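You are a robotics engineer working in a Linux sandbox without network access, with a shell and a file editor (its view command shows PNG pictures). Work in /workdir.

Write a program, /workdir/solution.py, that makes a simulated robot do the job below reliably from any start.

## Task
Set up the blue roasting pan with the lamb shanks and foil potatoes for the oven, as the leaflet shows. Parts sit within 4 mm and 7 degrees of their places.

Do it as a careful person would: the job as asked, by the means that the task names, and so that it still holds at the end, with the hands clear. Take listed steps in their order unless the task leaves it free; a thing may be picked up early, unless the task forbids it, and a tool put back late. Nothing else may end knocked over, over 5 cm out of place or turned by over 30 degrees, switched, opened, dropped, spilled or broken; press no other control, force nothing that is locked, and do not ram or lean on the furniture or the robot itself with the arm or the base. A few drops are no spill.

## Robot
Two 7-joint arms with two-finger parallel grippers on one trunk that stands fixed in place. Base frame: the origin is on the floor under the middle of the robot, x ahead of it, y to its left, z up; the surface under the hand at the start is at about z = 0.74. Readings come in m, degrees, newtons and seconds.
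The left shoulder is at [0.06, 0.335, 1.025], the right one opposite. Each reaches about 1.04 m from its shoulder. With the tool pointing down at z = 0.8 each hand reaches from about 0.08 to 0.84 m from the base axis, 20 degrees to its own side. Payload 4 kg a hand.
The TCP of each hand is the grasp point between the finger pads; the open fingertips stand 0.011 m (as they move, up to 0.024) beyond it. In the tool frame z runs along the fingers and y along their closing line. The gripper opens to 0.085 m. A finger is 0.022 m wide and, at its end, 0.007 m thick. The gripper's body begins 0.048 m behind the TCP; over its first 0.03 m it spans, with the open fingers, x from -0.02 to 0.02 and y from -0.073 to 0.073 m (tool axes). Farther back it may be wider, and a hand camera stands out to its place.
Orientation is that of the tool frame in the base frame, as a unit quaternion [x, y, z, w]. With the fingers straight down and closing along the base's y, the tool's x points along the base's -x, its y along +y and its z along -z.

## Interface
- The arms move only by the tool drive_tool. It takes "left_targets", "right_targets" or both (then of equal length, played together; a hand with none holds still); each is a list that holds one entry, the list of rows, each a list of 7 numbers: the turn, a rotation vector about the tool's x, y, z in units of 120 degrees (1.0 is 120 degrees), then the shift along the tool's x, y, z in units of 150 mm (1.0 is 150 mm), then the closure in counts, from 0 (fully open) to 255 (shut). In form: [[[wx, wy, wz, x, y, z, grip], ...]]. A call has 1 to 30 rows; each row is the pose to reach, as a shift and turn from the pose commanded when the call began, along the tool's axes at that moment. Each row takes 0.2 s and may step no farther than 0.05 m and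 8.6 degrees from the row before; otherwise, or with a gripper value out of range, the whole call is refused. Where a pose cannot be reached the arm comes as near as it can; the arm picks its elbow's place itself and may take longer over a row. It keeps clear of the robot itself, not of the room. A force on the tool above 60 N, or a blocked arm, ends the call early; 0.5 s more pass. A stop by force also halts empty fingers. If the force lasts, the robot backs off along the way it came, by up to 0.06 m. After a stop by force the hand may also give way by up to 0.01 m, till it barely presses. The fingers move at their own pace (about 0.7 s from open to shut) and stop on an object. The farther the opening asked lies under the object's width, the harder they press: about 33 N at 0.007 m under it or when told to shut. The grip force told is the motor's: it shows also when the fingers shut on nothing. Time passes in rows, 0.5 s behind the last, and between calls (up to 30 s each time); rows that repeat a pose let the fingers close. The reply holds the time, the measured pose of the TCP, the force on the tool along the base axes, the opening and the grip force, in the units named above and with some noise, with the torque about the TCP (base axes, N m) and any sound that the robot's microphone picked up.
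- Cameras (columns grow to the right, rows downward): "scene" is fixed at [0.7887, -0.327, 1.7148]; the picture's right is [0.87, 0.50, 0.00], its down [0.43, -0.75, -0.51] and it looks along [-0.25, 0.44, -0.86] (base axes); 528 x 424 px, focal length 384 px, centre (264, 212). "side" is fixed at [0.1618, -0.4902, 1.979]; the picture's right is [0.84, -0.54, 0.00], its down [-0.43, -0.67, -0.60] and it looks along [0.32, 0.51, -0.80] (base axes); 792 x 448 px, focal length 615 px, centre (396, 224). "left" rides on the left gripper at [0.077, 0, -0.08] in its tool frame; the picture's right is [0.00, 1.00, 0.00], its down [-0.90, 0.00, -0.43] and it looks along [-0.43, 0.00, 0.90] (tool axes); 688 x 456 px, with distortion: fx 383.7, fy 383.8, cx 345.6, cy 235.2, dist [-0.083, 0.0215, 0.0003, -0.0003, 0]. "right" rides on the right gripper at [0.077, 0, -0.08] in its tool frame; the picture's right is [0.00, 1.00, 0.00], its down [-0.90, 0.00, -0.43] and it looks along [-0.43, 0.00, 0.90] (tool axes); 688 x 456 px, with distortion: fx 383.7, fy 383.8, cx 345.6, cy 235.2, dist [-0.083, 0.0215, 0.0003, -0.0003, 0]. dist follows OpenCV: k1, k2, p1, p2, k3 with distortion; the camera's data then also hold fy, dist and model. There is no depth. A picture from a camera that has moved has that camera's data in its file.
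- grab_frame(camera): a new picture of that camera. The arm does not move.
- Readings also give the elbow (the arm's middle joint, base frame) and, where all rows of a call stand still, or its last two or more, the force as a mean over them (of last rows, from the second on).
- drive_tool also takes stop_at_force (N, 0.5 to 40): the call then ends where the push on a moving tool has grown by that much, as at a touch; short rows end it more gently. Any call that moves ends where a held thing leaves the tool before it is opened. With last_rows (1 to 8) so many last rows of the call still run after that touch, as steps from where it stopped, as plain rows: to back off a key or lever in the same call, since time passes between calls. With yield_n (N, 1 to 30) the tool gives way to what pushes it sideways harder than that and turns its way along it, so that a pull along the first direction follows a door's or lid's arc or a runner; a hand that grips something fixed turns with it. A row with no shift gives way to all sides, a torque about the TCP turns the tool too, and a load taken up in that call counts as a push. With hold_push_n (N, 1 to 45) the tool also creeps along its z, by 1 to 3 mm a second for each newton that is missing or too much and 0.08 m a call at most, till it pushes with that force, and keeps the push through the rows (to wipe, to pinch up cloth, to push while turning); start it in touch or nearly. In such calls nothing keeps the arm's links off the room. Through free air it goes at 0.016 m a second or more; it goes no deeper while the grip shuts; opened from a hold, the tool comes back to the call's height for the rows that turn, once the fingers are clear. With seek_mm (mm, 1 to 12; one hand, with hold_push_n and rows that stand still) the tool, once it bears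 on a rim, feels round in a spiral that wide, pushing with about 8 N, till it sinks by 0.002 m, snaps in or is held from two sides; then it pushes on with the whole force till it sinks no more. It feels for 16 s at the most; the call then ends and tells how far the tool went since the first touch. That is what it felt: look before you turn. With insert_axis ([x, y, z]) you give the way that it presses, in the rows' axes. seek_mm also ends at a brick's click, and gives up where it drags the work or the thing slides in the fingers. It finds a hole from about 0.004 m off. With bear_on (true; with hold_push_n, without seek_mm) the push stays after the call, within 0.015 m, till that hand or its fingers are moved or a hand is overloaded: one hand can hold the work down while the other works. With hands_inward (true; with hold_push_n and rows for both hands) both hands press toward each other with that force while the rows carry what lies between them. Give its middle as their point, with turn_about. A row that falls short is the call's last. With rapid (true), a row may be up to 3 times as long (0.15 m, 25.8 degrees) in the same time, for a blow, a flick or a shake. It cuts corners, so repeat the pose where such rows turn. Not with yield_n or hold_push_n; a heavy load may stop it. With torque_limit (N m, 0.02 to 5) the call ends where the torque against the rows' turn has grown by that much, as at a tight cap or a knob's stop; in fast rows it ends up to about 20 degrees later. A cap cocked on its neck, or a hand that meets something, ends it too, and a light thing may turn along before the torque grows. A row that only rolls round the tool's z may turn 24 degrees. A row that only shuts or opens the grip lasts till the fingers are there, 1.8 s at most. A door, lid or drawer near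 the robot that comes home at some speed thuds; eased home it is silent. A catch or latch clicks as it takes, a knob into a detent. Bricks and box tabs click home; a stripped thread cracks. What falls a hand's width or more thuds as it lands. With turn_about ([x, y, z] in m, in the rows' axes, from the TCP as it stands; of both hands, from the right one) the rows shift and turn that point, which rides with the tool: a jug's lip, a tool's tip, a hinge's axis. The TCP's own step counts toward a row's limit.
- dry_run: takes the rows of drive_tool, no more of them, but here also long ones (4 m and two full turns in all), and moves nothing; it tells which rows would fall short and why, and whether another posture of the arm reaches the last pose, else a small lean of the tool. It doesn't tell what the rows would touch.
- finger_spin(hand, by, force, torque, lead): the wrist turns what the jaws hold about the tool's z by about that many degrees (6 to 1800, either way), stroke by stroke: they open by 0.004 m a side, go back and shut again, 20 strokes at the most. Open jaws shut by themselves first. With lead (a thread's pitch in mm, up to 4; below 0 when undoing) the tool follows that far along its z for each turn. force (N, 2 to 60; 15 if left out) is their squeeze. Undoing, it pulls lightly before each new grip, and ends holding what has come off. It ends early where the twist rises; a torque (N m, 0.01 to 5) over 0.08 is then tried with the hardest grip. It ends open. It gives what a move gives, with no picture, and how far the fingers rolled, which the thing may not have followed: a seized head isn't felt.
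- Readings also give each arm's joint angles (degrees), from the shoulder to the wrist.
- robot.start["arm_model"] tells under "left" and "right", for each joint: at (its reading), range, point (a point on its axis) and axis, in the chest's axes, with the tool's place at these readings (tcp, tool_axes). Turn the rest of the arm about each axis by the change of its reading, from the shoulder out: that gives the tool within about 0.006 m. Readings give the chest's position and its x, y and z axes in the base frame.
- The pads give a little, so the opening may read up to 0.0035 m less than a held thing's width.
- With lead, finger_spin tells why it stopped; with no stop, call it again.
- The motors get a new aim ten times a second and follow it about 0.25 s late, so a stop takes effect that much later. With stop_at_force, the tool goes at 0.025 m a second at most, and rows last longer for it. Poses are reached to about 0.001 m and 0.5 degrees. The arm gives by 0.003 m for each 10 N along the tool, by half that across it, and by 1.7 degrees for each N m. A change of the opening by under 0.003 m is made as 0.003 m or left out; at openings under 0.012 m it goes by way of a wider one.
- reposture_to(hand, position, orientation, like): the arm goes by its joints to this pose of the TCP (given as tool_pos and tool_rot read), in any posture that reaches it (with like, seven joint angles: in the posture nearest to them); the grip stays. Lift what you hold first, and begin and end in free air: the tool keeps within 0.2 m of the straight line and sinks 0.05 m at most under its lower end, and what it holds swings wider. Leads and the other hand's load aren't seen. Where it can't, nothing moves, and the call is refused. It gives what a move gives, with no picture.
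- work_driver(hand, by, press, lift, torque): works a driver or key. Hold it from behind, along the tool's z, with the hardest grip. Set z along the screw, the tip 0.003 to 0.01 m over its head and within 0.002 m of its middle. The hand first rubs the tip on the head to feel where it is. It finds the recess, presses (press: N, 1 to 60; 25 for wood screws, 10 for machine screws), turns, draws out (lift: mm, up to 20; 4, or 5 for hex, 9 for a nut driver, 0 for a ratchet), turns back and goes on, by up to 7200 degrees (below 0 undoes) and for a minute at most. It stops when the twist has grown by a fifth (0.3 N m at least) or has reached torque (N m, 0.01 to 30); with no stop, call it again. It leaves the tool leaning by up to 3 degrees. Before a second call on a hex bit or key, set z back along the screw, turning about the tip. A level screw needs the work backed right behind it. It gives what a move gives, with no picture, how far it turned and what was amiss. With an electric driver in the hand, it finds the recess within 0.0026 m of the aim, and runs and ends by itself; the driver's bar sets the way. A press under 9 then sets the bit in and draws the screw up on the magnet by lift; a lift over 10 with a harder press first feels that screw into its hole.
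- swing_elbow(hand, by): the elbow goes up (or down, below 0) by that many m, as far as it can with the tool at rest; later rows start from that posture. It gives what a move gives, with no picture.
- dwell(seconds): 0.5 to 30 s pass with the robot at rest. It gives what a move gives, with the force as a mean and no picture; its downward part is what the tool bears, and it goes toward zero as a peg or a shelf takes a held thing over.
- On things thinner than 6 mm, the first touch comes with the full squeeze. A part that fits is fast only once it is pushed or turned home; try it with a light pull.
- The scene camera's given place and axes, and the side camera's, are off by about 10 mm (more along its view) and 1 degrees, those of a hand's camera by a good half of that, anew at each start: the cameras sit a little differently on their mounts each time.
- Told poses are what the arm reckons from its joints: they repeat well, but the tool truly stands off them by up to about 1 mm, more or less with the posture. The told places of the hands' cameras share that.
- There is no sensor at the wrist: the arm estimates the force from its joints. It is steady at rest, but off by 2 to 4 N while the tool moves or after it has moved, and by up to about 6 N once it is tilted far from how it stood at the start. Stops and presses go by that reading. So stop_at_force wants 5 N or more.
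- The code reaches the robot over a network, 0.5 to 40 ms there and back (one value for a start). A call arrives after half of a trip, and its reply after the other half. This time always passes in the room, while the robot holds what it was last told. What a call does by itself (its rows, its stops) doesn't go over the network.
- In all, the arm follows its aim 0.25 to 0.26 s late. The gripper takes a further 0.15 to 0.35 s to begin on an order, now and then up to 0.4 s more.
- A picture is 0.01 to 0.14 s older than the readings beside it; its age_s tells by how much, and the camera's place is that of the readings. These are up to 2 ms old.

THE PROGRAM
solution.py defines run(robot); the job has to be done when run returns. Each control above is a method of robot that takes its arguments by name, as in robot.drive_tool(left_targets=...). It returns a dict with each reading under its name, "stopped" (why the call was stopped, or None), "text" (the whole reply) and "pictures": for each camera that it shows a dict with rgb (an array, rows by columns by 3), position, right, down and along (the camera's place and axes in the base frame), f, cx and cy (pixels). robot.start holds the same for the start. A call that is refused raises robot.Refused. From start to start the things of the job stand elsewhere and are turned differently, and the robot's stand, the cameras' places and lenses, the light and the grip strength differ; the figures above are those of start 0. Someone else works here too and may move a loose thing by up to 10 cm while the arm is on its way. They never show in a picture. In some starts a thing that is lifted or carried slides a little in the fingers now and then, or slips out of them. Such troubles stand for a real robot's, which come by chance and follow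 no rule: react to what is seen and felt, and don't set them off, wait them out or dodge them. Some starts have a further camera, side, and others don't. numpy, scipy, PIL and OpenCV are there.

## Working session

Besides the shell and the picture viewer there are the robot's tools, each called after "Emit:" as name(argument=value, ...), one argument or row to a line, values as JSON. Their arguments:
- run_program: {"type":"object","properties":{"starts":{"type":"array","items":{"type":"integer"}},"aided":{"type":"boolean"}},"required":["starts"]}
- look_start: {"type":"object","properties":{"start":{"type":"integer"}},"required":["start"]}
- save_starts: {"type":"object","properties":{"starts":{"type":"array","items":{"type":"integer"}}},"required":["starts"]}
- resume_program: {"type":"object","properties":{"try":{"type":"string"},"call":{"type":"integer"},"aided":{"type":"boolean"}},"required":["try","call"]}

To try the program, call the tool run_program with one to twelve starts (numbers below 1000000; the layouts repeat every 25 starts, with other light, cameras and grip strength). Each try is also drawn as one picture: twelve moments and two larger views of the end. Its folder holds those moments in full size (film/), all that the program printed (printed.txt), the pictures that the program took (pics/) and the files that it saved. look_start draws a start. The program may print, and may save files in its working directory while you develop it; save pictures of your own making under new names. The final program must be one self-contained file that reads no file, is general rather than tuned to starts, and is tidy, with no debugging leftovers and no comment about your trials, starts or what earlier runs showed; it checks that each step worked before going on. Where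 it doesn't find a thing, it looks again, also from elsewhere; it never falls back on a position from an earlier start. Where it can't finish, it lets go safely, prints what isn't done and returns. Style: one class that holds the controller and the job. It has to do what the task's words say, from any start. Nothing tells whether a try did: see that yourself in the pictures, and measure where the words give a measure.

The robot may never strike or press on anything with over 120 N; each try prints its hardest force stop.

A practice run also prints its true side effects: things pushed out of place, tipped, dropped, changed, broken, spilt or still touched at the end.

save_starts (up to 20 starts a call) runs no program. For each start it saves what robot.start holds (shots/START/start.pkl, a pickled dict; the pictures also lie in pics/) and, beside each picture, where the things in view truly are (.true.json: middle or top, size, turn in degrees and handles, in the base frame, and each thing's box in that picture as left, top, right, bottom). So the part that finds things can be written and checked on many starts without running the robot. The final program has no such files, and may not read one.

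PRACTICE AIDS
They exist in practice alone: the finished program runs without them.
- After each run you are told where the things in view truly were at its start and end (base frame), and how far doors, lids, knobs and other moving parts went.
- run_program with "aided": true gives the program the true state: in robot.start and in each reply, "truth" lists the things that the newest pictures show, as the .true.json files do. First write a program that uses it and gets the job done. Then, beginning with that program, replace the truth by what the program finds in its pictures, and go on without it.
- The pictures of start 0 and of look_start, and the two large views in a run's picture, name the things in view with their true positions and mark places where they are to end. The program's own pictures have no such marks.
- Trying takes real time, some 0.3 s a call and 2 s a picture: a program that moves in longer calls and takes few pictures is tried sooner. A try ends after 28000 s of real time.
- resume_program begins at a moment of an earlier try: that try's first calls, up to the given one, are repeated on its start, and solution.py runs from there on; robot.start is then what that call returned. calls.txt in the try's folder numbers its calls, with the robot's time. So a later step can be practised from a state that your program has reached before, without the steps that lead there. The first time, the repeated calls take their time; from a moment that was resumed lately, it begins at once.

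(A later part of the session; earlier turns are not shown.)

Emit:
run_program(
  starts=[1,2,3,7,10,13,14,15,21,22],
  aided=true,
)

```text
start 1: the program ran to its end; ended at 279 s after 172 calls; force stops 0; side effects: none; picture: runs/008_start1/film.png
truly, at the start (base frame, m): pan divider middle [0.575, 0.351, 0.762], turned -8.0 degrees; bone rest middle [0.543, 0.616, 0.761], turned -68.0 degrees; potato rack middle [0.895, -0.029, 0.768], turned 2.0 degrees; lamb shank middle [0.777, 0.646, 0.779], turned -19.0 degrees; lamb shank middle [0.437, 0.537, 0.769], turned 73.0 degrees; foil-wrapped potato middle [0.484, 0.335, 0.764], turned 138.0 degrees; foil-wrapped potato middle [0.397, 0.031, 0.764], turned -79.0 degrees; foil-wrapped potato middle [0.486, 0.22, 0.764], turned 79.0 degrees; foil-wrapped potato middle [0.646, 0.051, 0.764], turned 18.0 degrees; flame ring middle [0.63, -0.22, 0.746], turned -90.0 degrees; gas knob middle [0.563, -0.31, 0.752], turned -90.0 degrees; blue roasting pan middle [0.73, 0.315, 0.766], turned -90.0 degrees; spill dish middle [0.786, -0.213, 0.749], turned -90.0 degrees; gas jet middle [0.565, -0.37, 0.749], turned -90.0 degrees; red meat board middle [0.736, 0.596, 0.745], turned -90.0 degrees
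truly, at the end (base frame, m): pan divider middle [0.729, 0.315, 0.767], turned -90.0 degrees; bone rest middle [0.543, 0.616, 0.761], turned -68.0 degrees; potato rack middle [0.73, 0.238, 0.773], turned 91.0 degrees; lamb shank middle [0.748, 0.425, 0.774], turned 5.0 degrees; lamb shank middle [0.436, 0.536, 0.769], turned 73.0 degrees; foil-wrapped potato middle [0.778, 0.204, 0.773], turned 179.0 degrees; foil-wrapped potato middle [0.683, 0.204, 0.773], turned -1.0 degrees; foil-wrapped potato middle [0.777, 0.271, 0.773], turned 180.0 degrees; foil-wrapped potato middle [0.682, 0.27, 0.773], turned -1.0 degrees; blue roasting pan middle [0.73, 0.315, 0.766], turned -90.0 degrees; leaflet middle [0.98, 0.363, 0.873], turned -89.0 degrees; red meat board middle [0.736, 0.596, 0.745], turned -90.0 degrees; gas jet middle [0.565, -0.37, 0.749], turned -90.0 degrees; gas knob middle [0.563, -0.31, 0.752], turned -90.0 degrees

start 2: the program ran to its end; ended at 322 s after 210 calls; force stops 0; side effects: none; picture: runs/008_start2/film.png
truly, at the start (base frame, m): pan divider middle [0.422, 0.433, 0.762], turned 107.0 degrees; bone rest middle [0.427, 0.745, 0.761], turned -178.0 degrees; potato rack middle [0.812, 0.096, 0.768], turned 159.0 degrees; lamb shank middle [0.694, 0.743, 0.779], turned 4.0 degrees; lamb shank middle [0.421, 0.575, 0.769], turned 141.0 degrees; foil-wrapped potato middle [0.463, 0.163, 0.764], turned 166.0 degrees; foil-wrapped potato middle [0.471, -0.009, 0.764], turned 106.0 degrees; foil-wrapped potato middle [0.464, 0.312, 0.764], turned -108.0 degrees; foil-wrapped potato middle [0.655, 0.15, 0.764], turned -3.0 degrees; red meat board middle [0.693, 0.697, 0.745], turned -90.0 degrees; blue roasting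 pan middle [0.68, 0.415, 0.766], turned -90.0 degrees; flame ring middle [0.58, -0.12, 0.746], turned -90.0 degrees; gas knob middle [0.513, -0.21, 0.752], turned -90.0 degrees; gas jet middle [0.515, -0.27, 0.749], turned -90.0 degrees
truly, at the end (base frame, m): pan divider middle [0.679, 0.415, 0.767], turned 90.0 degrees; bone rest middle [0.726, 0.491, 0.766], turned -90.0 degrees; potato rack middle [0.68, 0.339, 0.773], turned 90.0 degrees; lamb shank middle [0.68, 0.523, 0.774], turned 0.0 degrees; lamb shank middle [0.41, 0.676, 0.77], turned 81.0 degrees; foil-wrapped potato middle [0.444, 0.169, 0.764], turned 165.0 degrees; foil-wrapped potato middle [0.639, 0.307, 0.773], turned 132.0 degrees; foil-wrapped potato middle [0.459, 0.308, 0.764], turned -106.0 degrees; foil-wrapped potato middle [0.736, 0.309, 0.773], turned -38.0 degrees; blue roasting pan middle [0.68, 0.415, 0.766], turned -90.0 degrees; leaflet middle [0.927, 0.488, 0.873], turned -92.0 degrees; red meat board middle [0.693, 0.697, 0.745], turned -90.0 degrees; inner crown middle [0.513, -0.397, 0.748], turned -90.0 degrees; flame cap middle [0.508, -0.483, 0.747], turned -90.0 degrees; pot support middle [0.569, -0.629, 0.787], turned -90.0 degrees; gas knob middle [0.513, -0.21, 0.752], turned -90.0 degrees

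start 3: the program ran to its end; ended at 258 s after 159 calls; force stops 0; side effects: none; picture: runs/008_start3/film.png
truly, at the start (base frame, m): pan divider middle [0.518, 0.274, 0.762], turned 8.0 degrees; bone rest middle [0.415, 0.439, 0.761], turned 13.0 degrees; potato rack middle [0.846, 0.004, 0.768], turned -97.0 degrees; lamb shank middle [0.694, 0.643, 0.779], turned 4.0 degrees; lamb shank middle [0.352, 0.598, 0.769], turned 24.0 degrees; foil-wrapped potato middle [0.493, 0.097, 0.764], turned -67.0 degrees; foil-wrapped potato middle [0.438, 0.303, 0.764], turned -119.0 degrees; foil-wrapped potato middle [0.665, 0.061, 0.764], turned -109.0 degrees; foil-wrapped potato middle [0.489, -0.025, 0.764], turned 119.0 degrees; flame ring middle [0.58, -0.22, 0.746], turned -90.0 degrees; blue roasting pan middle [0.68, 0.315, 0.766], turned -90.0 degrees; gas knob middle [0.513, -0.31, 0.752], turned -90.0 degrees; red meat board middle [0.693, 0.597, 0.745], turned -90.0 degrees
truly, at the end (base frame, m): pan divider middle [0.68, 0.315, 0.767], turned 90.0 degrees; bone rest middle [0.726, 0.392, 0.766], turned 90.0 degrees; potato rack middle [0.68, 0.238, 0.773], turned -90.0 degrees; lamb shank middle [0.681, 0.425, 0.774], turned 1.0 degrees; lamb shank middle [0.679, 0.358, 0.774], turned 0.0 degrees; foil-wrapped potato middle [0.728, 0.206, 0.773], turned 0.0 degrees; foil-wrapped potato middle [0.633, 0.204, 0.773], turned -180.0 degrees; foil-wrapped potato middle [0.728, 0.27, 0.773], turned 0.0 degrees; foil-wrapped potato middle [0.632, 0.269, 0.773], turned 179.0 degrees; blue roasting pan middle [0.68, 0.315, 0.766], turned -90.0 degrees; leaflet middle [0.936, 0.329, 0.873], turned -90.0 degrees; red meat board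 middle [0.693, 0.597, 0.745], turned -90.0 degrees; gas jet middle [0.515, -0.37, 0.749], turned -90.0 degrees; gas knob middle [0.513, -0.31, 0.752], turned -90.0 degrees; flame cap middle [0.508, -0.583, 0.747], turned -90.0 degrees

start 7: the program ran to its end; ended at 237 s after 151 calls; force stops 0; side effects: none; picture: runs/008_start7/film.png
truly, at the start (base frame, m): pan divider middle [0.426, 0.399, 0.762], turned 15.0 degrees; bone rest middle [0.379, 0.571, 0.761], turned -174.0 degrees; potato rack middle [0.802, 0.151, 0.768], turned -92.0 degrees; lamb shank middle [0.446, 0.772, 0.769], turned 151.0 degrees; lamb shank middle [0.694, 0.651, 0.779], turned -3.0 degrees; foil-wrapped potato middle [0.405, 0.234, 0.764], turned -73.0 degrees; foil-wrapped potato middle [0.445, 0.098, 0.764], turned -83.0 degrees; foil-wrapped potato middle [0.505, 0.221, 0.764], turned 35.0 degrees; foil-wrapped potato middle [0.626, 0.013, 0.764], turned -9.0 degrees; blue roasting pan middle [0.68, 0.415, 0.766], turned -90.0 degrees; red meat board middle [0.693, 0.697, 0.745], turned -90.0 degrees; flame ring middle [0.58, -0.12, 0.746], turned -90.0 degrees; gas knob middle [0.513, -0.21, 0.752], turned -90.0 degrees; leaflet middle [0.924, 0.522, 0.873], turned -89.0 degrees; gas jet middle [0.515, -0.27, 0.749], turned -90.0 degrees
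truly, at the end (base frame, m): pan divider middle [0.68, 0.416, 0.767], turned 90.0 degrees; bone rest middle [0.726, 0.492, 0.766], turned -90.0 degrees; potato rack middle [0.679, 0.338, 0.773], turned -90.0 degrees; lamb shank middle [0.446, 0.772, 0.769], turned 151.0 degrees; lamb shank middle [0.679, 0.458, 0.774], turned 0.0 degrees; foil-wrapped potato middle [0.728, 0.303, 0.773], turned -1.0 degrees; foil-wrapped potato middle [0.631, 0.302, 0.773], turned -1.0 degrees; foil-wrapped potato middle [0.729, 0.371, 0.773], turned 0.0 degrees; foil-wrapped potato middle [0.632, 0.371, 0.773], turned 0.0 degrees; blue roasting pan middle [0.68, 0.415, 0.766], turned -90.0 degrees; leaflet middle [0.924, 0.522, 0.873], turned -89.0 degrees; red meat board middle [0.693, 0.697, 0.745], turned -90.0 degrees; flame cap middle [0.508, -0.483, 0.747], turned -90.0 degrees

start 10: the program ran to its end; ended at 272 s after 178 calls; force stops 0; side effects: none; picture: runs/008_start10/film.png
truly, at the start (base frame, m): pan divider middle [0.42, 0.352, 0.762], turned -87.0 degrees; bone rest middle [0.487, 0.443, 0.761], turned -42.0 degrees; potato rack middle [0.782, 0.06, 0.768], turned 147.0 degrees; lamb shank middle [0.693, 0.693, 0.779], turned 4.0 degrees; lamb shank middle [0.693, 0.601, 0.779], turned -3.0 degrees; foil-wrapped potato middle [0.408, 0.219, 0.764], turned 13.0 degrees; foil-wrapped potato middle [0.585, -0.012, 0.764], turned 155.0 degrees; foil-wrapped potato middle [0.612, 0.099, 0.764], turned -45.0 degrees; foil-wrapped potato middle [0.439, 0.015, 0.764], turned -74.0 degrees; blue roasting pan middle [0.68, 0.365, 0.766], turned -90.0 degrees; flame ring middle [0.58, -0.17, 0.746], turned -90.0 degrees; gas knob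 middle [0.513, -0.26, 0.752], turned -90.0 degrees
truly, at the end (base frame, m): pan divider middle [0.681, 0.365, 0.767], turned -90.0 degrees; bone rest middle [0.726, 0.441, 0.766], turned 90.0 degrees; potato rack middle [0.68, 0.288, 0.773], turned 91.0 degrees; lamb shank middle [0.68, 0.476, 0.774], turned 0.0 degrees; lamb shank middle [0.679, 0.408, 0.774], turned 0.0 degrees; foil-wrapped potato middle [0.728, 0.256, 0.773], turned 1.0 degrees; foil-wrapped potato middle [0.633, 0.255, 0.773], turned 180.0 degrees; foil-wrapped potato middle [0.728, 0.321, 0.773], turned 0.0 degrees; foil-wrapped potato middle [0.632, 0.321, 0.773], turned 0.0 degrees; blue roasting pan middle [0.68, 0.365, 0.766], turned -90.0 degrees; leaflet middle [0.935, 0.412, 0.873], turned -92.0 degrees; red meat board middle [0.693, 0.647, 0.745], turned -90.0 degrees; inner crown middle [0.513, -0.447, 0.748], turned -90.0 degrees; flame cap middle [0.508, -0.533, 0.747], turned -90.0 degrees

start 13: the program ran to its end; ended at 256 s after 156 calls; force stops 0; side effects: none; picture: runs/008_start13/film.png
truly, at the start (base frame, m): pan divider middle [0.397, 0.325, 0.762], turned 72.0 degrees; bone rest middle [0.373, 0.599, 0.761], turned 136.0 degrees; potato rack middle [0.88, 0.046, 0.768], turned -88.0 degrees; lamb shank middle [0.668, 0.677, 0.779], turned 2.0 degrees; lamb shank middle [0.696, 0.565, 0.779], turned 0.0 degrees; foil-wrapped potato middle [0.55, 0.079, 0.764], turned -123.0 degrees; foil-wrapped potato middle [0.581, -0.073, 0.764], turned -83.0 degrees; foil-wrapped potato middle [0.44, 0.224, 0.764], turned 37.0 degrees; foil-wrapped potato middle [0.679, -0.075, 0.764], turned 8.0 degrees; flame ring middle [0.58, -0.22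, 0.746], turned -90.0 degrees; gas knob middle [0.513, -0.31, 0.752], turned -90.0 degrees; blue roasting pan middle [0.68, 0.315, 0.766], turned -90.0 degrees; gas jet middle [0.515, -0.37, 0.749], turned -90.0 degrees; spill dish middle [0.736, -0.213, 0.749], turned -90.0 degrees
truly, at the end (base frame, m): pan divider middle [0.681, 0.316, 0.767], turned 90.0 degrees; bone rest middle [0.726, 0.392, 0.766], turned -90.0 degrees; potato rack middle [0.68, 0.238, 0.773], turned -90.0 degrees; lamb shank middle [0.668, 0.677, 0.779], turned 2.0 degrees; lamb shank middle [0.68, 0.358, 0.774], turned 0.0 degrees; foil-wrapped potato middle [0.729, 0.205, 0.773], turned 179.0 degrees; foil-wrapped potato middle [0.632, 0.203, 0.773], turned -180.0 degrees; foil-wrapped potato middle [0.728, 0.27, 0.773], turned 0.0 degrees; foil-wrapped potato middle [0.633, 0.271, 0.773], turned 1.0 degrees; blue roasting pan middle [0.68, 0.315, 0.766], turned -90.0 degrees; leaflet middle [0.932, 0.36, 0.873], turned -90.0 degrees; red meat board middle [0.693, 0.611, 0.745], turned -87.0 degrees; gas knob middle [0.513, -0.31, 0.752], turned -90.0 degrees; flame cap middle [0.508, -0.583, 0.747], turned -90.0 degrees

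start 14: the program ran to its end; ended at 275 s after 174 calls; force stops 0; side effects: none; picture: runs/008_start14/film.png
truly, at the start (base frame, m): pan divider middle [0.563, 0.417, 0.762], turned 172.0 degrees; bone rest middle [0.464, 0.536, 0.761], turned -163.0 degrees; potato rack middle [0.886, 0.101, 0.768], turned 124.0 degrees; lamb shank middle [0.763, 0.708, 0.779], turned 15.0 degrees; lamb shank middle [0.544, 0.716, 0.769], turned -116.0 degrees; foil-wrapped potato middle [0.686, 0.022, 0.764], turned -62.0 degrees; foil-wrapped potato middle [0.652, 0.123, 0.764], turned 11.0 degrees; foil-wrapped potato middle [0.507, -0.004, 0.764], turned 167.0 degrees; foil-wrapped potato middle [0.45, 0.425, 0.764], turned 131.0 degrees; gas knob middle [0.563, -0.21, 0.752], turned -90.0 degrees; red meat board middle [0.743, 0.697, 0.745], turned -90.0 degrees; flame ring middle [0.63, -0.12, 0.746], turned -90.0 degrees
truly, at the end (base frame, m): pan divider middle [0.729, 0.416, 0.767], turned 90.0 degrees; bone rest middle [0.464, 0.536, 0.761], turned -163.0 degrees; potato rack middle [0.73, 0.341, 0.773], turned 90.0 degrees; lamb shank middle [0.748, 0.457, 0.774], turned 0.0 degrees; lamb shank middle [0.728, 0.525, 0.774], turned 0.0 degrees; foil-wrapped potato middle [0.682, 0.306, 0.773], turned -3.0 degrees; foil-wrapped potato middle [0.653, 0.119, 0.764], turned 10.0 degrees; foil-wrapped potato middle [0.778, 0.371, 0.773], turned -180.0 degrees; foil-wrapped potato middle [0.682, 0.371, 0.773], turned 180.0 degrees; blue roasting pan middle [0.73, 0.415, 0.766], turned -90.0 degrees; leaflet middle [0.986, 0.447, 0.873], turned -90.0 degrees; red meat board middle [0.743, 0.697, 0.745], turned -90.0 degrees; inner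 crown middle [0.563, -0.397, 0.748], turned -90.0 degrees; flame cap middle [0.558, -0.483, 0.747], turned -90.0 degrees; gas jet middle [0.565, -0.27, 0.749], turned -90.0 degrees; gas knob middle [0.563, -0.21, 0.752], turned -90.0 degrees

start 15: the program ran to its end; ended at 262 s after 163 calls; force stops 0; side effects: none; picture: runs/008_start15/film.png
truly, at the start (base frame, m): pan divider middle [0.516, 0.268, 0.762], turned 162.0 degrees; bone rest middle [0.492, 0.553, 0.761], turned 2.0 degrees; potato rack middle [0.855, 0.085, 0.768], turned -102.0 degrees; lamb shank middle [0.73, 0.694, 0.779], turned -14.0 degrees; lamb shank middle [0.693, 0.601, 0.779], turned -3.0 degrees; foil-wrapped potato middle [0.486, 0.125, 0.764], turned 0.0 degrees; foil-wrapped potato middle [0.433, 0.035, 0.764], turned 70.0 degrees; foil-wrapped potato middle [0.633, 0.1, 0.764], turned 73.0 degrees; foil-wrapped potato middle [0.618, -0.012, 0.764], turned 68.0 degrees; flame ring middle [0.58, -0.17, 0.746], turned -90.0 degrees; gas knob middle [0.513, -0.26, 0.752], turned -90.0 degrees; blue roasting pan middle [0.68, 0.365, 0.766], turned -90.0 degrees; gas jet middle [0.515, -0.32, 0.749], turned -90.0 degrees
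truly, at the end (base frame, m): pan divider middle [0.68, 0.366, 0.767], turned 90.0 degrees; bone rest middle [0.726, 0.442, 0.766], turned 90.0 degrees; potato rack middle [0.682, 0.288, 0.773], turned -90.0 degrees; lamb shank middle [0.679, 0.479, 0.774], turned -2.0 degrees; lamb shank middle [0.68, 0.408, 0.774], turned 0.0 degrees; foil-wrapped potato middle [0.728, 0.254, 0.773], turned -1.0 degrees; foil-wrapped potato middle [0.633, 0.253, 0.773], turned 180.0 degrees; foil-wrapped potato middle [0.729, 0.321, 0.773], turned -180.0 degrees; foil-wrapped potato middle [0.632, 0.321, 0.773], turned 180.0 degrees; blue roasting pan middle [0.68, 0.365, 0.766], turned -90.0 degrees; leaflet middle [0.926, 0.419, 0.873], turned -91.0 degrees; red meat board middle [0.693, 0.647, 0.745], turned -90.0 degrees; inner crown middle [0.513, -0.447, 0.748], turned -90.0 degrees; gas jet middle [0.515, -0.32, 0.749], turned -90.0 degrees; flame cap middle [0.508, -0.533, 0.747], turned -90.0 degrees; gas knob middle [0.513, -0.26, 0.752], turned -90.0 degrees

start 21: the program ran to its end; ended at 253 s after 159 calls; force stops 0; side effects: none; picture: runs/008_start21/film.png
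truly, at the start (base frame, m): pan divider middle [0.453, 0.314, 0.762], turned 54.0 degrees; bone rest middle [0.466, 0.483, 0.761], turned 104.0 degrees; potato rack middle [0.896, 0.043, 0.768], turned 148.0 degrees; lamb shank middle [0.363, 0.662, 0.769], turned -28.0 degrees; lamb shank middle [0.694, 0.601, 0.779], turned -3.0 degrees; foil-wrapped potato middle [0.482, 0.154, 0.764], turned -34.0 degrees; foil-wrapped potato middle [0.487, 0.056, 0.764], turned -175.0 degrees; foil-wrapped potato middle [0.677, 0.129, 0.764], turned 159.0 degrees; foil-wrapped potato middle [0.715, 0.01, 0.764], turned -71.0 degrees; red meat board middle [0.693, 0.647, 0.745], turned -90.0 degrees; blue roasting pan middle [0.68, 0.365, 0.766], turned -90.0 degrees; flame ring middle [0.58, -0.17, 0.746], turned -90.0 degrees; gas knob middle [0.513, -0.26, 0.752], turned -90.0 degrees; gas jet middle [0.515, -0.32, 0.749], turned -90.0 degrees; leaflet middle [0.93, 0.529, 0.873], turned -92.0 degrees
truly, at the end (base frame, m): pan divider middle [0.681, 0.366, 0.767], turned 90.0 degrees; bone rest middle [0.726, 0.442, 0.766], turned 90.0 degrees; potato rack middle [0.68, 0.288, 0.773], turned 90.0 degrees; lamb shank middle [0.677, 0.476, 0.774], turned -2.0 degrees; lamb shank middle [0.679, 0.408, 0.774], turned 0.0 degrees; foil-wrapped potato middle [0.727, 0.254, 0.773], turned -3.0 degrees; foil-wrapped potato middle [0.632, 0.255, 0.773], turned 180.0 degrees; foil-wrapped potato middle [0.729, 0.322, 0.773], turned -180.0 degrees; foil-wrapped potato middle [0.632, 0.321, 0.773], turned 0.0 degrees; blue roasting pan middle [0.68, 0.365, 0.766], turned -90.0 degrees; leaflet middle [0.93, 0.529, 0.873], turned -92.0 degrees; red meat board middle [0.693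, 0.647, 0.745], turned -90.0 degrees; inner crown middle [0.513, -0.447, 0.748], turned -90.0 degrees; gas jet middle [0.515, -0.32, 0.749], turned -90.0 degrees; flame cap middle [0.508, -0.533, 0.747], turned -90.0 degrees; gas knob middle [0.513, -0.26, 0.752], turned -90.0 degrees

start 22: the program ran to its end; ended at 238 s after 150 calls; force stops 0; side effects: none; picture: runs/008_start22/film.png
truly, at the start (base frame, m): pan divider middle [0.466, 0.437, 0.762], turned -24.0 degrees; bone rest middle [0.569, 0.795, 0.761], turned -94.0 degrees; potato rack middle [0.916, 0.159, 0.768], turned -163.0 degrees; lamb shank middle [0.741, 0.804, 0.779], turned 4.0 degrees; lamb shank middle [0.462, 0.756, 0.769], turned 129.0 degrees; foil-wrapped potato middle [0.541, 0.277, 0.764], turned 112.0 degrees; foil-wrapped potato middle [0.589, 0.084, 0.764], turned 161.0 degrees; foil-wrapped potato middle [0.761, 0.223, 0.764], turned 26.0 degrees; foil-wrapped potato middle [0.728, 0.094, 0.764], turned 84.0 degrees; flame cap middle [0.558, -0.433, 0.747], turned -90.0 degrees; pot support middle [0.619, -0.579, 0.787], turned -90.0 degrees; inner crown middle [0.563, -0.347, 0.748], turned -90.0 degrees; pot support middle [0.665, -0.579, 0.787], turned -90.0 degrees; ring cover middle [0.666, -0.465, 0.746], turned -90.0 degrees; pot support middle [0.711, -0.579, 0.787], turned -90.0 degrees; blue draining holder middle [0.688, -0.583, 0.756], turned -90.0 degrees
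truly, at the end (base frame, m): pan divider middle [0.73, 0.466, 0.767], turned -90.0 degrees; bone rest middle [0.569, 0.795, 0.761], turned -94.0 degrees; potato rack middle [0.731, 0.388, 0.773], turned -90.0 degrees; lamb shank middle [0.73, 0.582, 0.774], turned 0.0 degrees; lamb shank middle [0.725, 0.508, 0.774], turned 0.0 degrees; foil-wrapped potato middle [0.778, 0.353, 0.773], turned 177.0 degrees; foil-wrapped potato middle [0.594, 0.153, 0.765], turned 177.0 degrees; foil-wrapped potato middle [0.779, 0.421, 0.773], turned 1.0 degrees; foil-wrapped potato middle [0.681, 0.42, 0.773], turned -180.0 degrees; blue roasting pan middle [0.73, 0.465, 0.766], turned -90.0 degrees; leaflet middle [0.984, 0.536, 0.873], turned -90.0 degrees; red meat board middle [0.74, 0.758, 0.745], turned -90.0 degrees; flame cap middle [0.558, -0.433, 0.747], turned -90.0 degrees; inner crown middle [0.563, -0.347, 0.748], turned -90.0 degrees; pot support middle [0.619, -0.579, 0.787], turned -90.0 degrees; gas jet middle [0.565, -0.22, 0.749], turned -90.0 degrees
```

```bash
cd /workdir; ls; ls runs; cat src/aided1.py
```

```text
dev
pics
runs
shots
solution.py
src
start0
view
003_start0
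004_start0
005_start0
006_start0
007_start4
008_start1
008_start10
008_start13
008_start14
008_start15
008_start2
008_start21
008_start22
008_start3
008_start7
import math, pickle
from types import SimpleNamespace as Record
import cv2
import numpy as np
from scipy.spatial.transform import Rotation
MM=0.001
_f=open('dev.txt','w')
def print(*a): _f.write(' '.join(map(str,a))+'\n'); _f.flush()
SHOULDER=np.array([0.06,0.335,1.025])
def frame(pos=(0,0,0), yaw=0.0, pitch=0.0, roll=0.0):
    T=np.eye(4); T[:3,:3]=Rotation.from_euler('ZYX',[yaw,pitch,roll],degrees=True).as_matrix(); T[:3,3]=pos; return T
inv=np.linalg.inv
def shifted(T,d):
    T=T.copy(); T[:3,3]+=d; return T
def wrap(a,p=360.): return (a+p/2)%p-p/2
FLIP=np.diag([1.,-1,-1])
def attitude(yaw,lean):
    return (Rotation.from_rotvec([lean[1],-lean[0],0],degrees=True)*Rotation.from_euler('z',yaw,degrees=True)).as_matrix()@FLIP
def split(R):
    z=R[:,2]; h=math.hypot(z[0],z[1]); lean=z[:2]/max(h,1e-9)*math.degrees(math.atan2(h,-z[2]))
    Q=attitude(0,lean).T@R
    return math.degrees(math.atan2(-Q[1,0],Q[0,0])),lean
def tool(pos,yaw=0,lean=(0,0)):
    T=np.eye(4); T[:3,:3]=attitude(yaw,lean); T[:3,3]=pos; return T
def bearing(p): return math.degrees(math.atan2(p[1]-SHOULDER[1],p[0]-SHOULDER[0]))
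def unit(a): return np.array([math.cos(math.radians(a)),math.sin(math.radians(a))])
def tip(w): return math.sqrt(0.05715**2-(w/2-0.0055)**2)-0.0329
def reach(T): return np.linalg.norm(T[:3,3]-0.3095*T[:3,2]-SHOULDER)
NAMES={'pan divider':('divider',90),'bone rest':('rest',0),'potato rack':('rack',90),'lamb shank':('shank',0),'foil-wrapped potato':('potato',0),'blue roasting pan':('pan',90)}
class Job:
    def __init__(s,robot):
        s.robot=robot; s.reply=robot.start; s.opening=0.085; s.n=0; s.log=[]; s.truth=robot.start['truth']
    def call(s,name,**k):
        o=getattr(s.robot,name)(**k); s.n+=1
        if name=='grab_frame':
            s.truth=o['truth']; s.log.append((s.n,s.tag,o['truth'],s.measured(),s.reply['left_opening'])); pickle.dump(s.log,open('log.pkl','wb'))
        else: s.reply=o; s.truth=o['truth']
        for l in o['text'].split('\n'):
            if not l.startswith(('time_s','left_','right_','chest','left joints','right joints','taken','stops so')) and 'as was asked' not in l: print('      !',s.n,l[:200])
        return o
    def snap(s,tag,cam='left'):
        s.tag=tag; return s.call('grab_frame',camera=cam)
    def things(s,kind):
        return [Record(T=frame(t['centre'],t['yaw']+NAMES[t['name']][1]),tilt=t['tilt'],t=t) for t in s.truth if NAMES.get(t['name'],'x')[0]==kind]
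    def near(s,kind,p):
        L=s.things(kind)
        return min(L,key=lambda t:np.linalg.norm(t.T[:3,3]-p)) if L else None
    def measured(s):
        T=np.eye(4); T[:3,:3]=Rotation.from_quat(s.reply['left_tool_rot']).as_matrix(); T[:3,3]=s.reply['left_tool_pos']; return T
    def rows(s,T,step):
        y,l=split(T[:3,:3]); y0=s.yaw; l0=split(s.T[:3,:3])[1]
        y=y0+wrap(y-y0); rel=y-bearing(T[:3,3])
        if rel>195: y-=360
        if rel<-180: y+=360
        d=T[:3,3]-s.T[:3,3]
        n=max(1,math.ceil(np.linalg.norm(d)/step),math.ceil((abs(y-y0)+np.linalg.norm(l-l0))/8))
        s.yaw=y
        return [tool(s.T[:3,3]+d*k/n,y0+(y-y0)*k/n,l0+(l-l0)*k/n) for k in range(1,n+1)]
    def move(s,*Ts,step=0.04,guard=None,opening=None):
        if opening is not None: s.opening=opening
        g=float(np.clip(255*(1-s.opening/0.0855),0,255))
        still=Ts[0] is s.T; s.T=s.measured(); Ts=[s.T] if still else Ts
        T0=s.T; path=[]
        for T in Ts: path+=s.rows(T,step); s.T=T
        s.T=T0
        while path:
            part,path=path[:20],path[20:]
            rows=[]
            for T in part:
                D=inv(s.T)@T; rows.append([*map(float,Rotation.from_matrix(D[:3,:3]).as_rotvec(degrees=True)/120),*map(float,D[:3,3]/0.15),g])
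            o=s.call('drive_tool',left_targets=[rows],**({'stop_at_force':guard} if guard else {}))
            s.T=part[-1]
            if o['stopped'] or 'out of reach' in o['text']:
                s.T=s.measured(); s.yaw+=wrap(split(s.T[:3,:3])[0]-s.yaw); return False
        return True
    def travel(s,T,z):
        def lim(p): return np.array([min(p[0],s.pan[0,3]+0.02),min(p[1],s.wall-0.15),max(p[2],z)])
        def at(T,p): T=T.copy(); T[:3,3]=p; return T
        a,b=s.T,T
        P=[at(a,[*a[:2,3],max(a[2,3],z)]),at(a,lim(a[:3,3])),at(b,lim(b[:3,3])),at(b,[*b[:2,3],max(b[2,3],z)]),b]
        Q=[];last=a
        for X in P:
            if not np.allclose(X,last,atol=1e-4): Q.append(X); last=X
        return s.move(*Q) if Q else True
    def view(s,p,dist=0.24,yaw=None):
        az=bearing(p); best=None
        for lean in range(0,60,5):
            T=tool([0,0,0],az,lean*unit(az)); a=T[:3,:3]@[-0.43,0,0.903]
            T[:3,3]=p-a*dist-T[:3,:3]@[0.077,0,-0.08]; T[1,3]=min(T[1,3],s.wall-0.11)
            if 0.3<reach(T)<0.7 and (best is None or abs(lean-20)<best[0]): best=(abs(lean-20),T)
        return best[1]
    def grasp(s,point,w,over,roll=0,pitch=0,yaw=0):
        G=frame(point,yaw)@frame(roll=roll)@frame(pitch=pitch); G[:3,:3]=G[:3,:3]@FLIP
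        return G@frame([0,0,over-tip(w)])
    def report(s,tag,kind,goal):
        t=s.near(kind,goal[:3,3])
        if t is None: print(tag,'not in view'); return
        D=inv(goal)@t.T
        print(f'   {tag} t={s.reply["time_s"]} err',np.round(D[:3,3]*1000,1),'yaw',round(wrap(math.degrees(math.atan2(D[1,0],D[0,0])),180)),'tilt',t.tilt,'open',s.reply['left_opening'])
    def do(s,kind,T,goal,w,pre,point,over,roll,rel):
        for attempt in range(4):
            s.travel(s.view(T[:3,3]),0.88); s.snap('look '+kind)
            t=s.near(kind,T[:3,3])
            if t is None: print('lost',kind); return
            T=t.T
            if t.tilt>5: print(kind,'tilted',t.t)
            if t.tilt>60: return
            best=None
            for flip in ((0,) if kind=='shank' else (0,180)):
              for gyaw in (range(-90,90,10) if kind=='rack' else (0,)):
                for pitch in (range(0,-60,-5) if kind=='rack' else (0,-5,-10,-15,-20,5,10,15,20)):
                  for pf in ((0,180) if kind in('rest','rack') else (0,)):
                    G=s.grasp(point,w,over,roll,pitch,gyaw); A=T@frame(yaw=flip)@G; Bp=goal@frame(yaw=pf)@G
                    if max(reach(A),reach(shifted(A,[0,0,0.08])),reach(Bp),reach(shifted(Bp,[0,0,0.08])))>0.722: continue
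                    if (A@[0.1,0,-0.09,1])[1]>s.wall-0.03: continue
                    c=abs(pitch)+0.1*sum(abs(wrap(split(X[:3,:3])[0]-bearing(X[:3,3]))) for X in (A,Bp))
                    if best is None or c<best[0]: best=(c,G,A,Bp,flip,pf,pitch)
            if best is None: print('unreachable',kind); return
            c,G,A,Bp,flip,pf,pitch=best
            if kind=='shank' and T[1,3]>s.wall-0.06-(0.03 if roll==0 else 0): print('skip wall shank'); return
            s.opening=pre
            s.travel(shifted(A,[0,0,0.05]),0.88); s.snap('hover '+kind)
            t=s.near(kind,T[:3,3])
            if t is None or np.linalg.norm(t.T[:3,3]-T[:3,3])>0.003: print(kind,'moved at hover',t and t.T[:3,3]-T[:3,3]); continue
            ok=s.move(A,guard=10)
            t=s.near(kind,T[:3,3])
            if t is None or np.linalg.norm(t.T[:3,3]-T[:3,3])>0.003: print(kind,'moved at down',t and t.T[:3,3]-T[:3,3]); continue
            s.move(s.T,opening=0); print(kind,'pitch',pitch,'ok',ok,'grip',s.reply['left_opening'],s.reply['left_finger_force'],s.reply['left_joint angles'])
            s.report('grip',kind,s.measured()@inv(G))
            s.move(shifted(s.T,[0,0,0.08]),step=0.02); s.report('lift',kind,s.measured()@inv(G))
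            if s.reply['left_opening']<w*0.6: print('DROP at lift',s.near(kind,T[:3,3]).t); s.move(s.T,opening=pre); continue
            ok=s.travel(shifted(Bp,[0,0,0.065]),Bp[2,3]+0.075); s.snap('above '+kind); s.report('above',kind,s.measured()@inv(G))
            if s.reply['left_opening']<w*0.6:
                s.snap('drop','scene'); t=s.near(kind,s.T[:3,3]); print('DROP carry',t and t.t); s.move(s.T,opening=pre)
                if t: T=t.T
                continue
            t=s.near(kind,s.T[:3,3]); 
            if t is not None:
                d=t.T[:3,3]-(s.measured()@inv(G))[:3,3]
                if np.linalg.norm(d)>0.002: Bp=shifted(Bp,-d); s.move(shifted(Bp,[0,0,0.065]))
            pass
            ok=s.move(shifted(Bp,[0,0,0.008]),guard=8) and s.move(shifted(Bp,[0,0,-0.001]),step=0.002,guard=7)
            print('   set',ok,np.round((s.measured()-Bp)[:3,3]*1000,1),s.reply['left_force'],s.reply['left_joint angles'])
            s.report('set',kind,goal)
            s.move(s.T,opening=rel); s.report('open',kind,goal)
            s.move(s.T@frame([0,0,-0.05]),step=0.01); s.opening=0.085
            s.travel(s.view(goal[:3,3]),0.88); s.snap('check '+kind); s.report('END',kind,goal)
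            return
    def run(s):
        s.call('reposture_to',hand='right',position=[0.35,-0.42,1.08],orientation=[1,0,0,0],like=[-15,0,0,100,0,80,15])
        s.T=tool([0.5,0.335,1.08],0,(15,0)); s.yaw=0
        s.call('reposture_to',hand='left',position=s.T[:3,3].tolist(),orientation=Rotation.from_matrix(s.T[:3,:3]).as_quat().tolist(),like=[0,15,0,95,0,55,0])
        print(s.reply['time_s'],s.reply['left_joint angles'],s.reply['right_joint angles'])
        seen={}
        def note():
            for t in s.truth:
                if t['name'] in NAMES: seen[(t['name'],round(t['centre'][0],2),round(t['centre'][1],2))]=t
        note()
        for p,l in (([0.52,0.335,1.1],(20,0)),([0.45,0.55,1.08],(15,0)),([0.45,0.1,1.08],(15,0)),([0.68,0.1,1.05],(30,-10)),([0.66,0.55,1.05],(25,10))):
            s.move(tool(p,bearing(p)*0.3,l)); s.snap('survey'); note()
        s.truth=list(seen.values()); parts={k:s.things(k) for k in('pan','divider','rest','rack','shank','potato')}
        if not parts['pan']:
            b=[t for t in s.robot.start['truth'] if t['name']=='flame ring'][0]['centre']; s.pan=frame([b[0]+0.1,b[1]+0.535,0.745])
        else: s.pan=frame([*parts['pan'][0].T[:2,3],0.745])
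        s.wall=s.pan[1,3]+0.419
        P=s.pan[:3,3]
        for yaw,lean,d in((0,25,0.3),(-80,12,0.28),(80,12,0.28),(0,0,0.22)):
            T=tool([0,0,0],yaw,(lean,0)); T[:3,3]=P-T[:3,:3]@[-0.43,0,0.903]*d-T[:3,:3]@[0.077,0,-0.08]
            s.move(T); s.snap('pan')
        g=lambda x,y,z,yaw=0: s.pan@frame([x*MM,y*MM,z*MM],yaw)
        s.do('divider',parts['divider'][0].T,g(0,0,22),0.003,0.02,[0,0,0],6*MM,0,0.02)
        s.do('rest',parts['rest'][0].T,g(46,76,21,90),0.003,0.02,[0,0,0],-1*MM,0,0.02)
        s.do('rack',parts['rack'][0].T,g(0,-77,28),0.018,0.04,[0,0,20*MM],12*MM,0,0.04)
        sh=sorted(parts['shank'],key=lambda t:-t.T[1,3])
        s.do('shank',sh[0].T,g(0,109,29),0.056,0.072,[-15*MM,0,0],5*MM,20,0.06)
        s.do('shank',sh[1].T,g(0,43,29),0.052,0.072,[-5*MM,0,0],4*MM,0,0.056)
        for t,(x,y,r) in zip(parts['potato'],((48,-110,-20),(-48,-110,-20),(48,-44,0),(-48,-44,0))):
            s.do('potato',t.T,g(x,y,28),0.051,0.068,[0,0,0],5*MM,r,0.055)
        s.travel(s.view(P,0.3),0.9); s.snap('final')
def run(robot):
    np.set_printoptions(suppress=True,precision=4)
    Job(robot).run()
```

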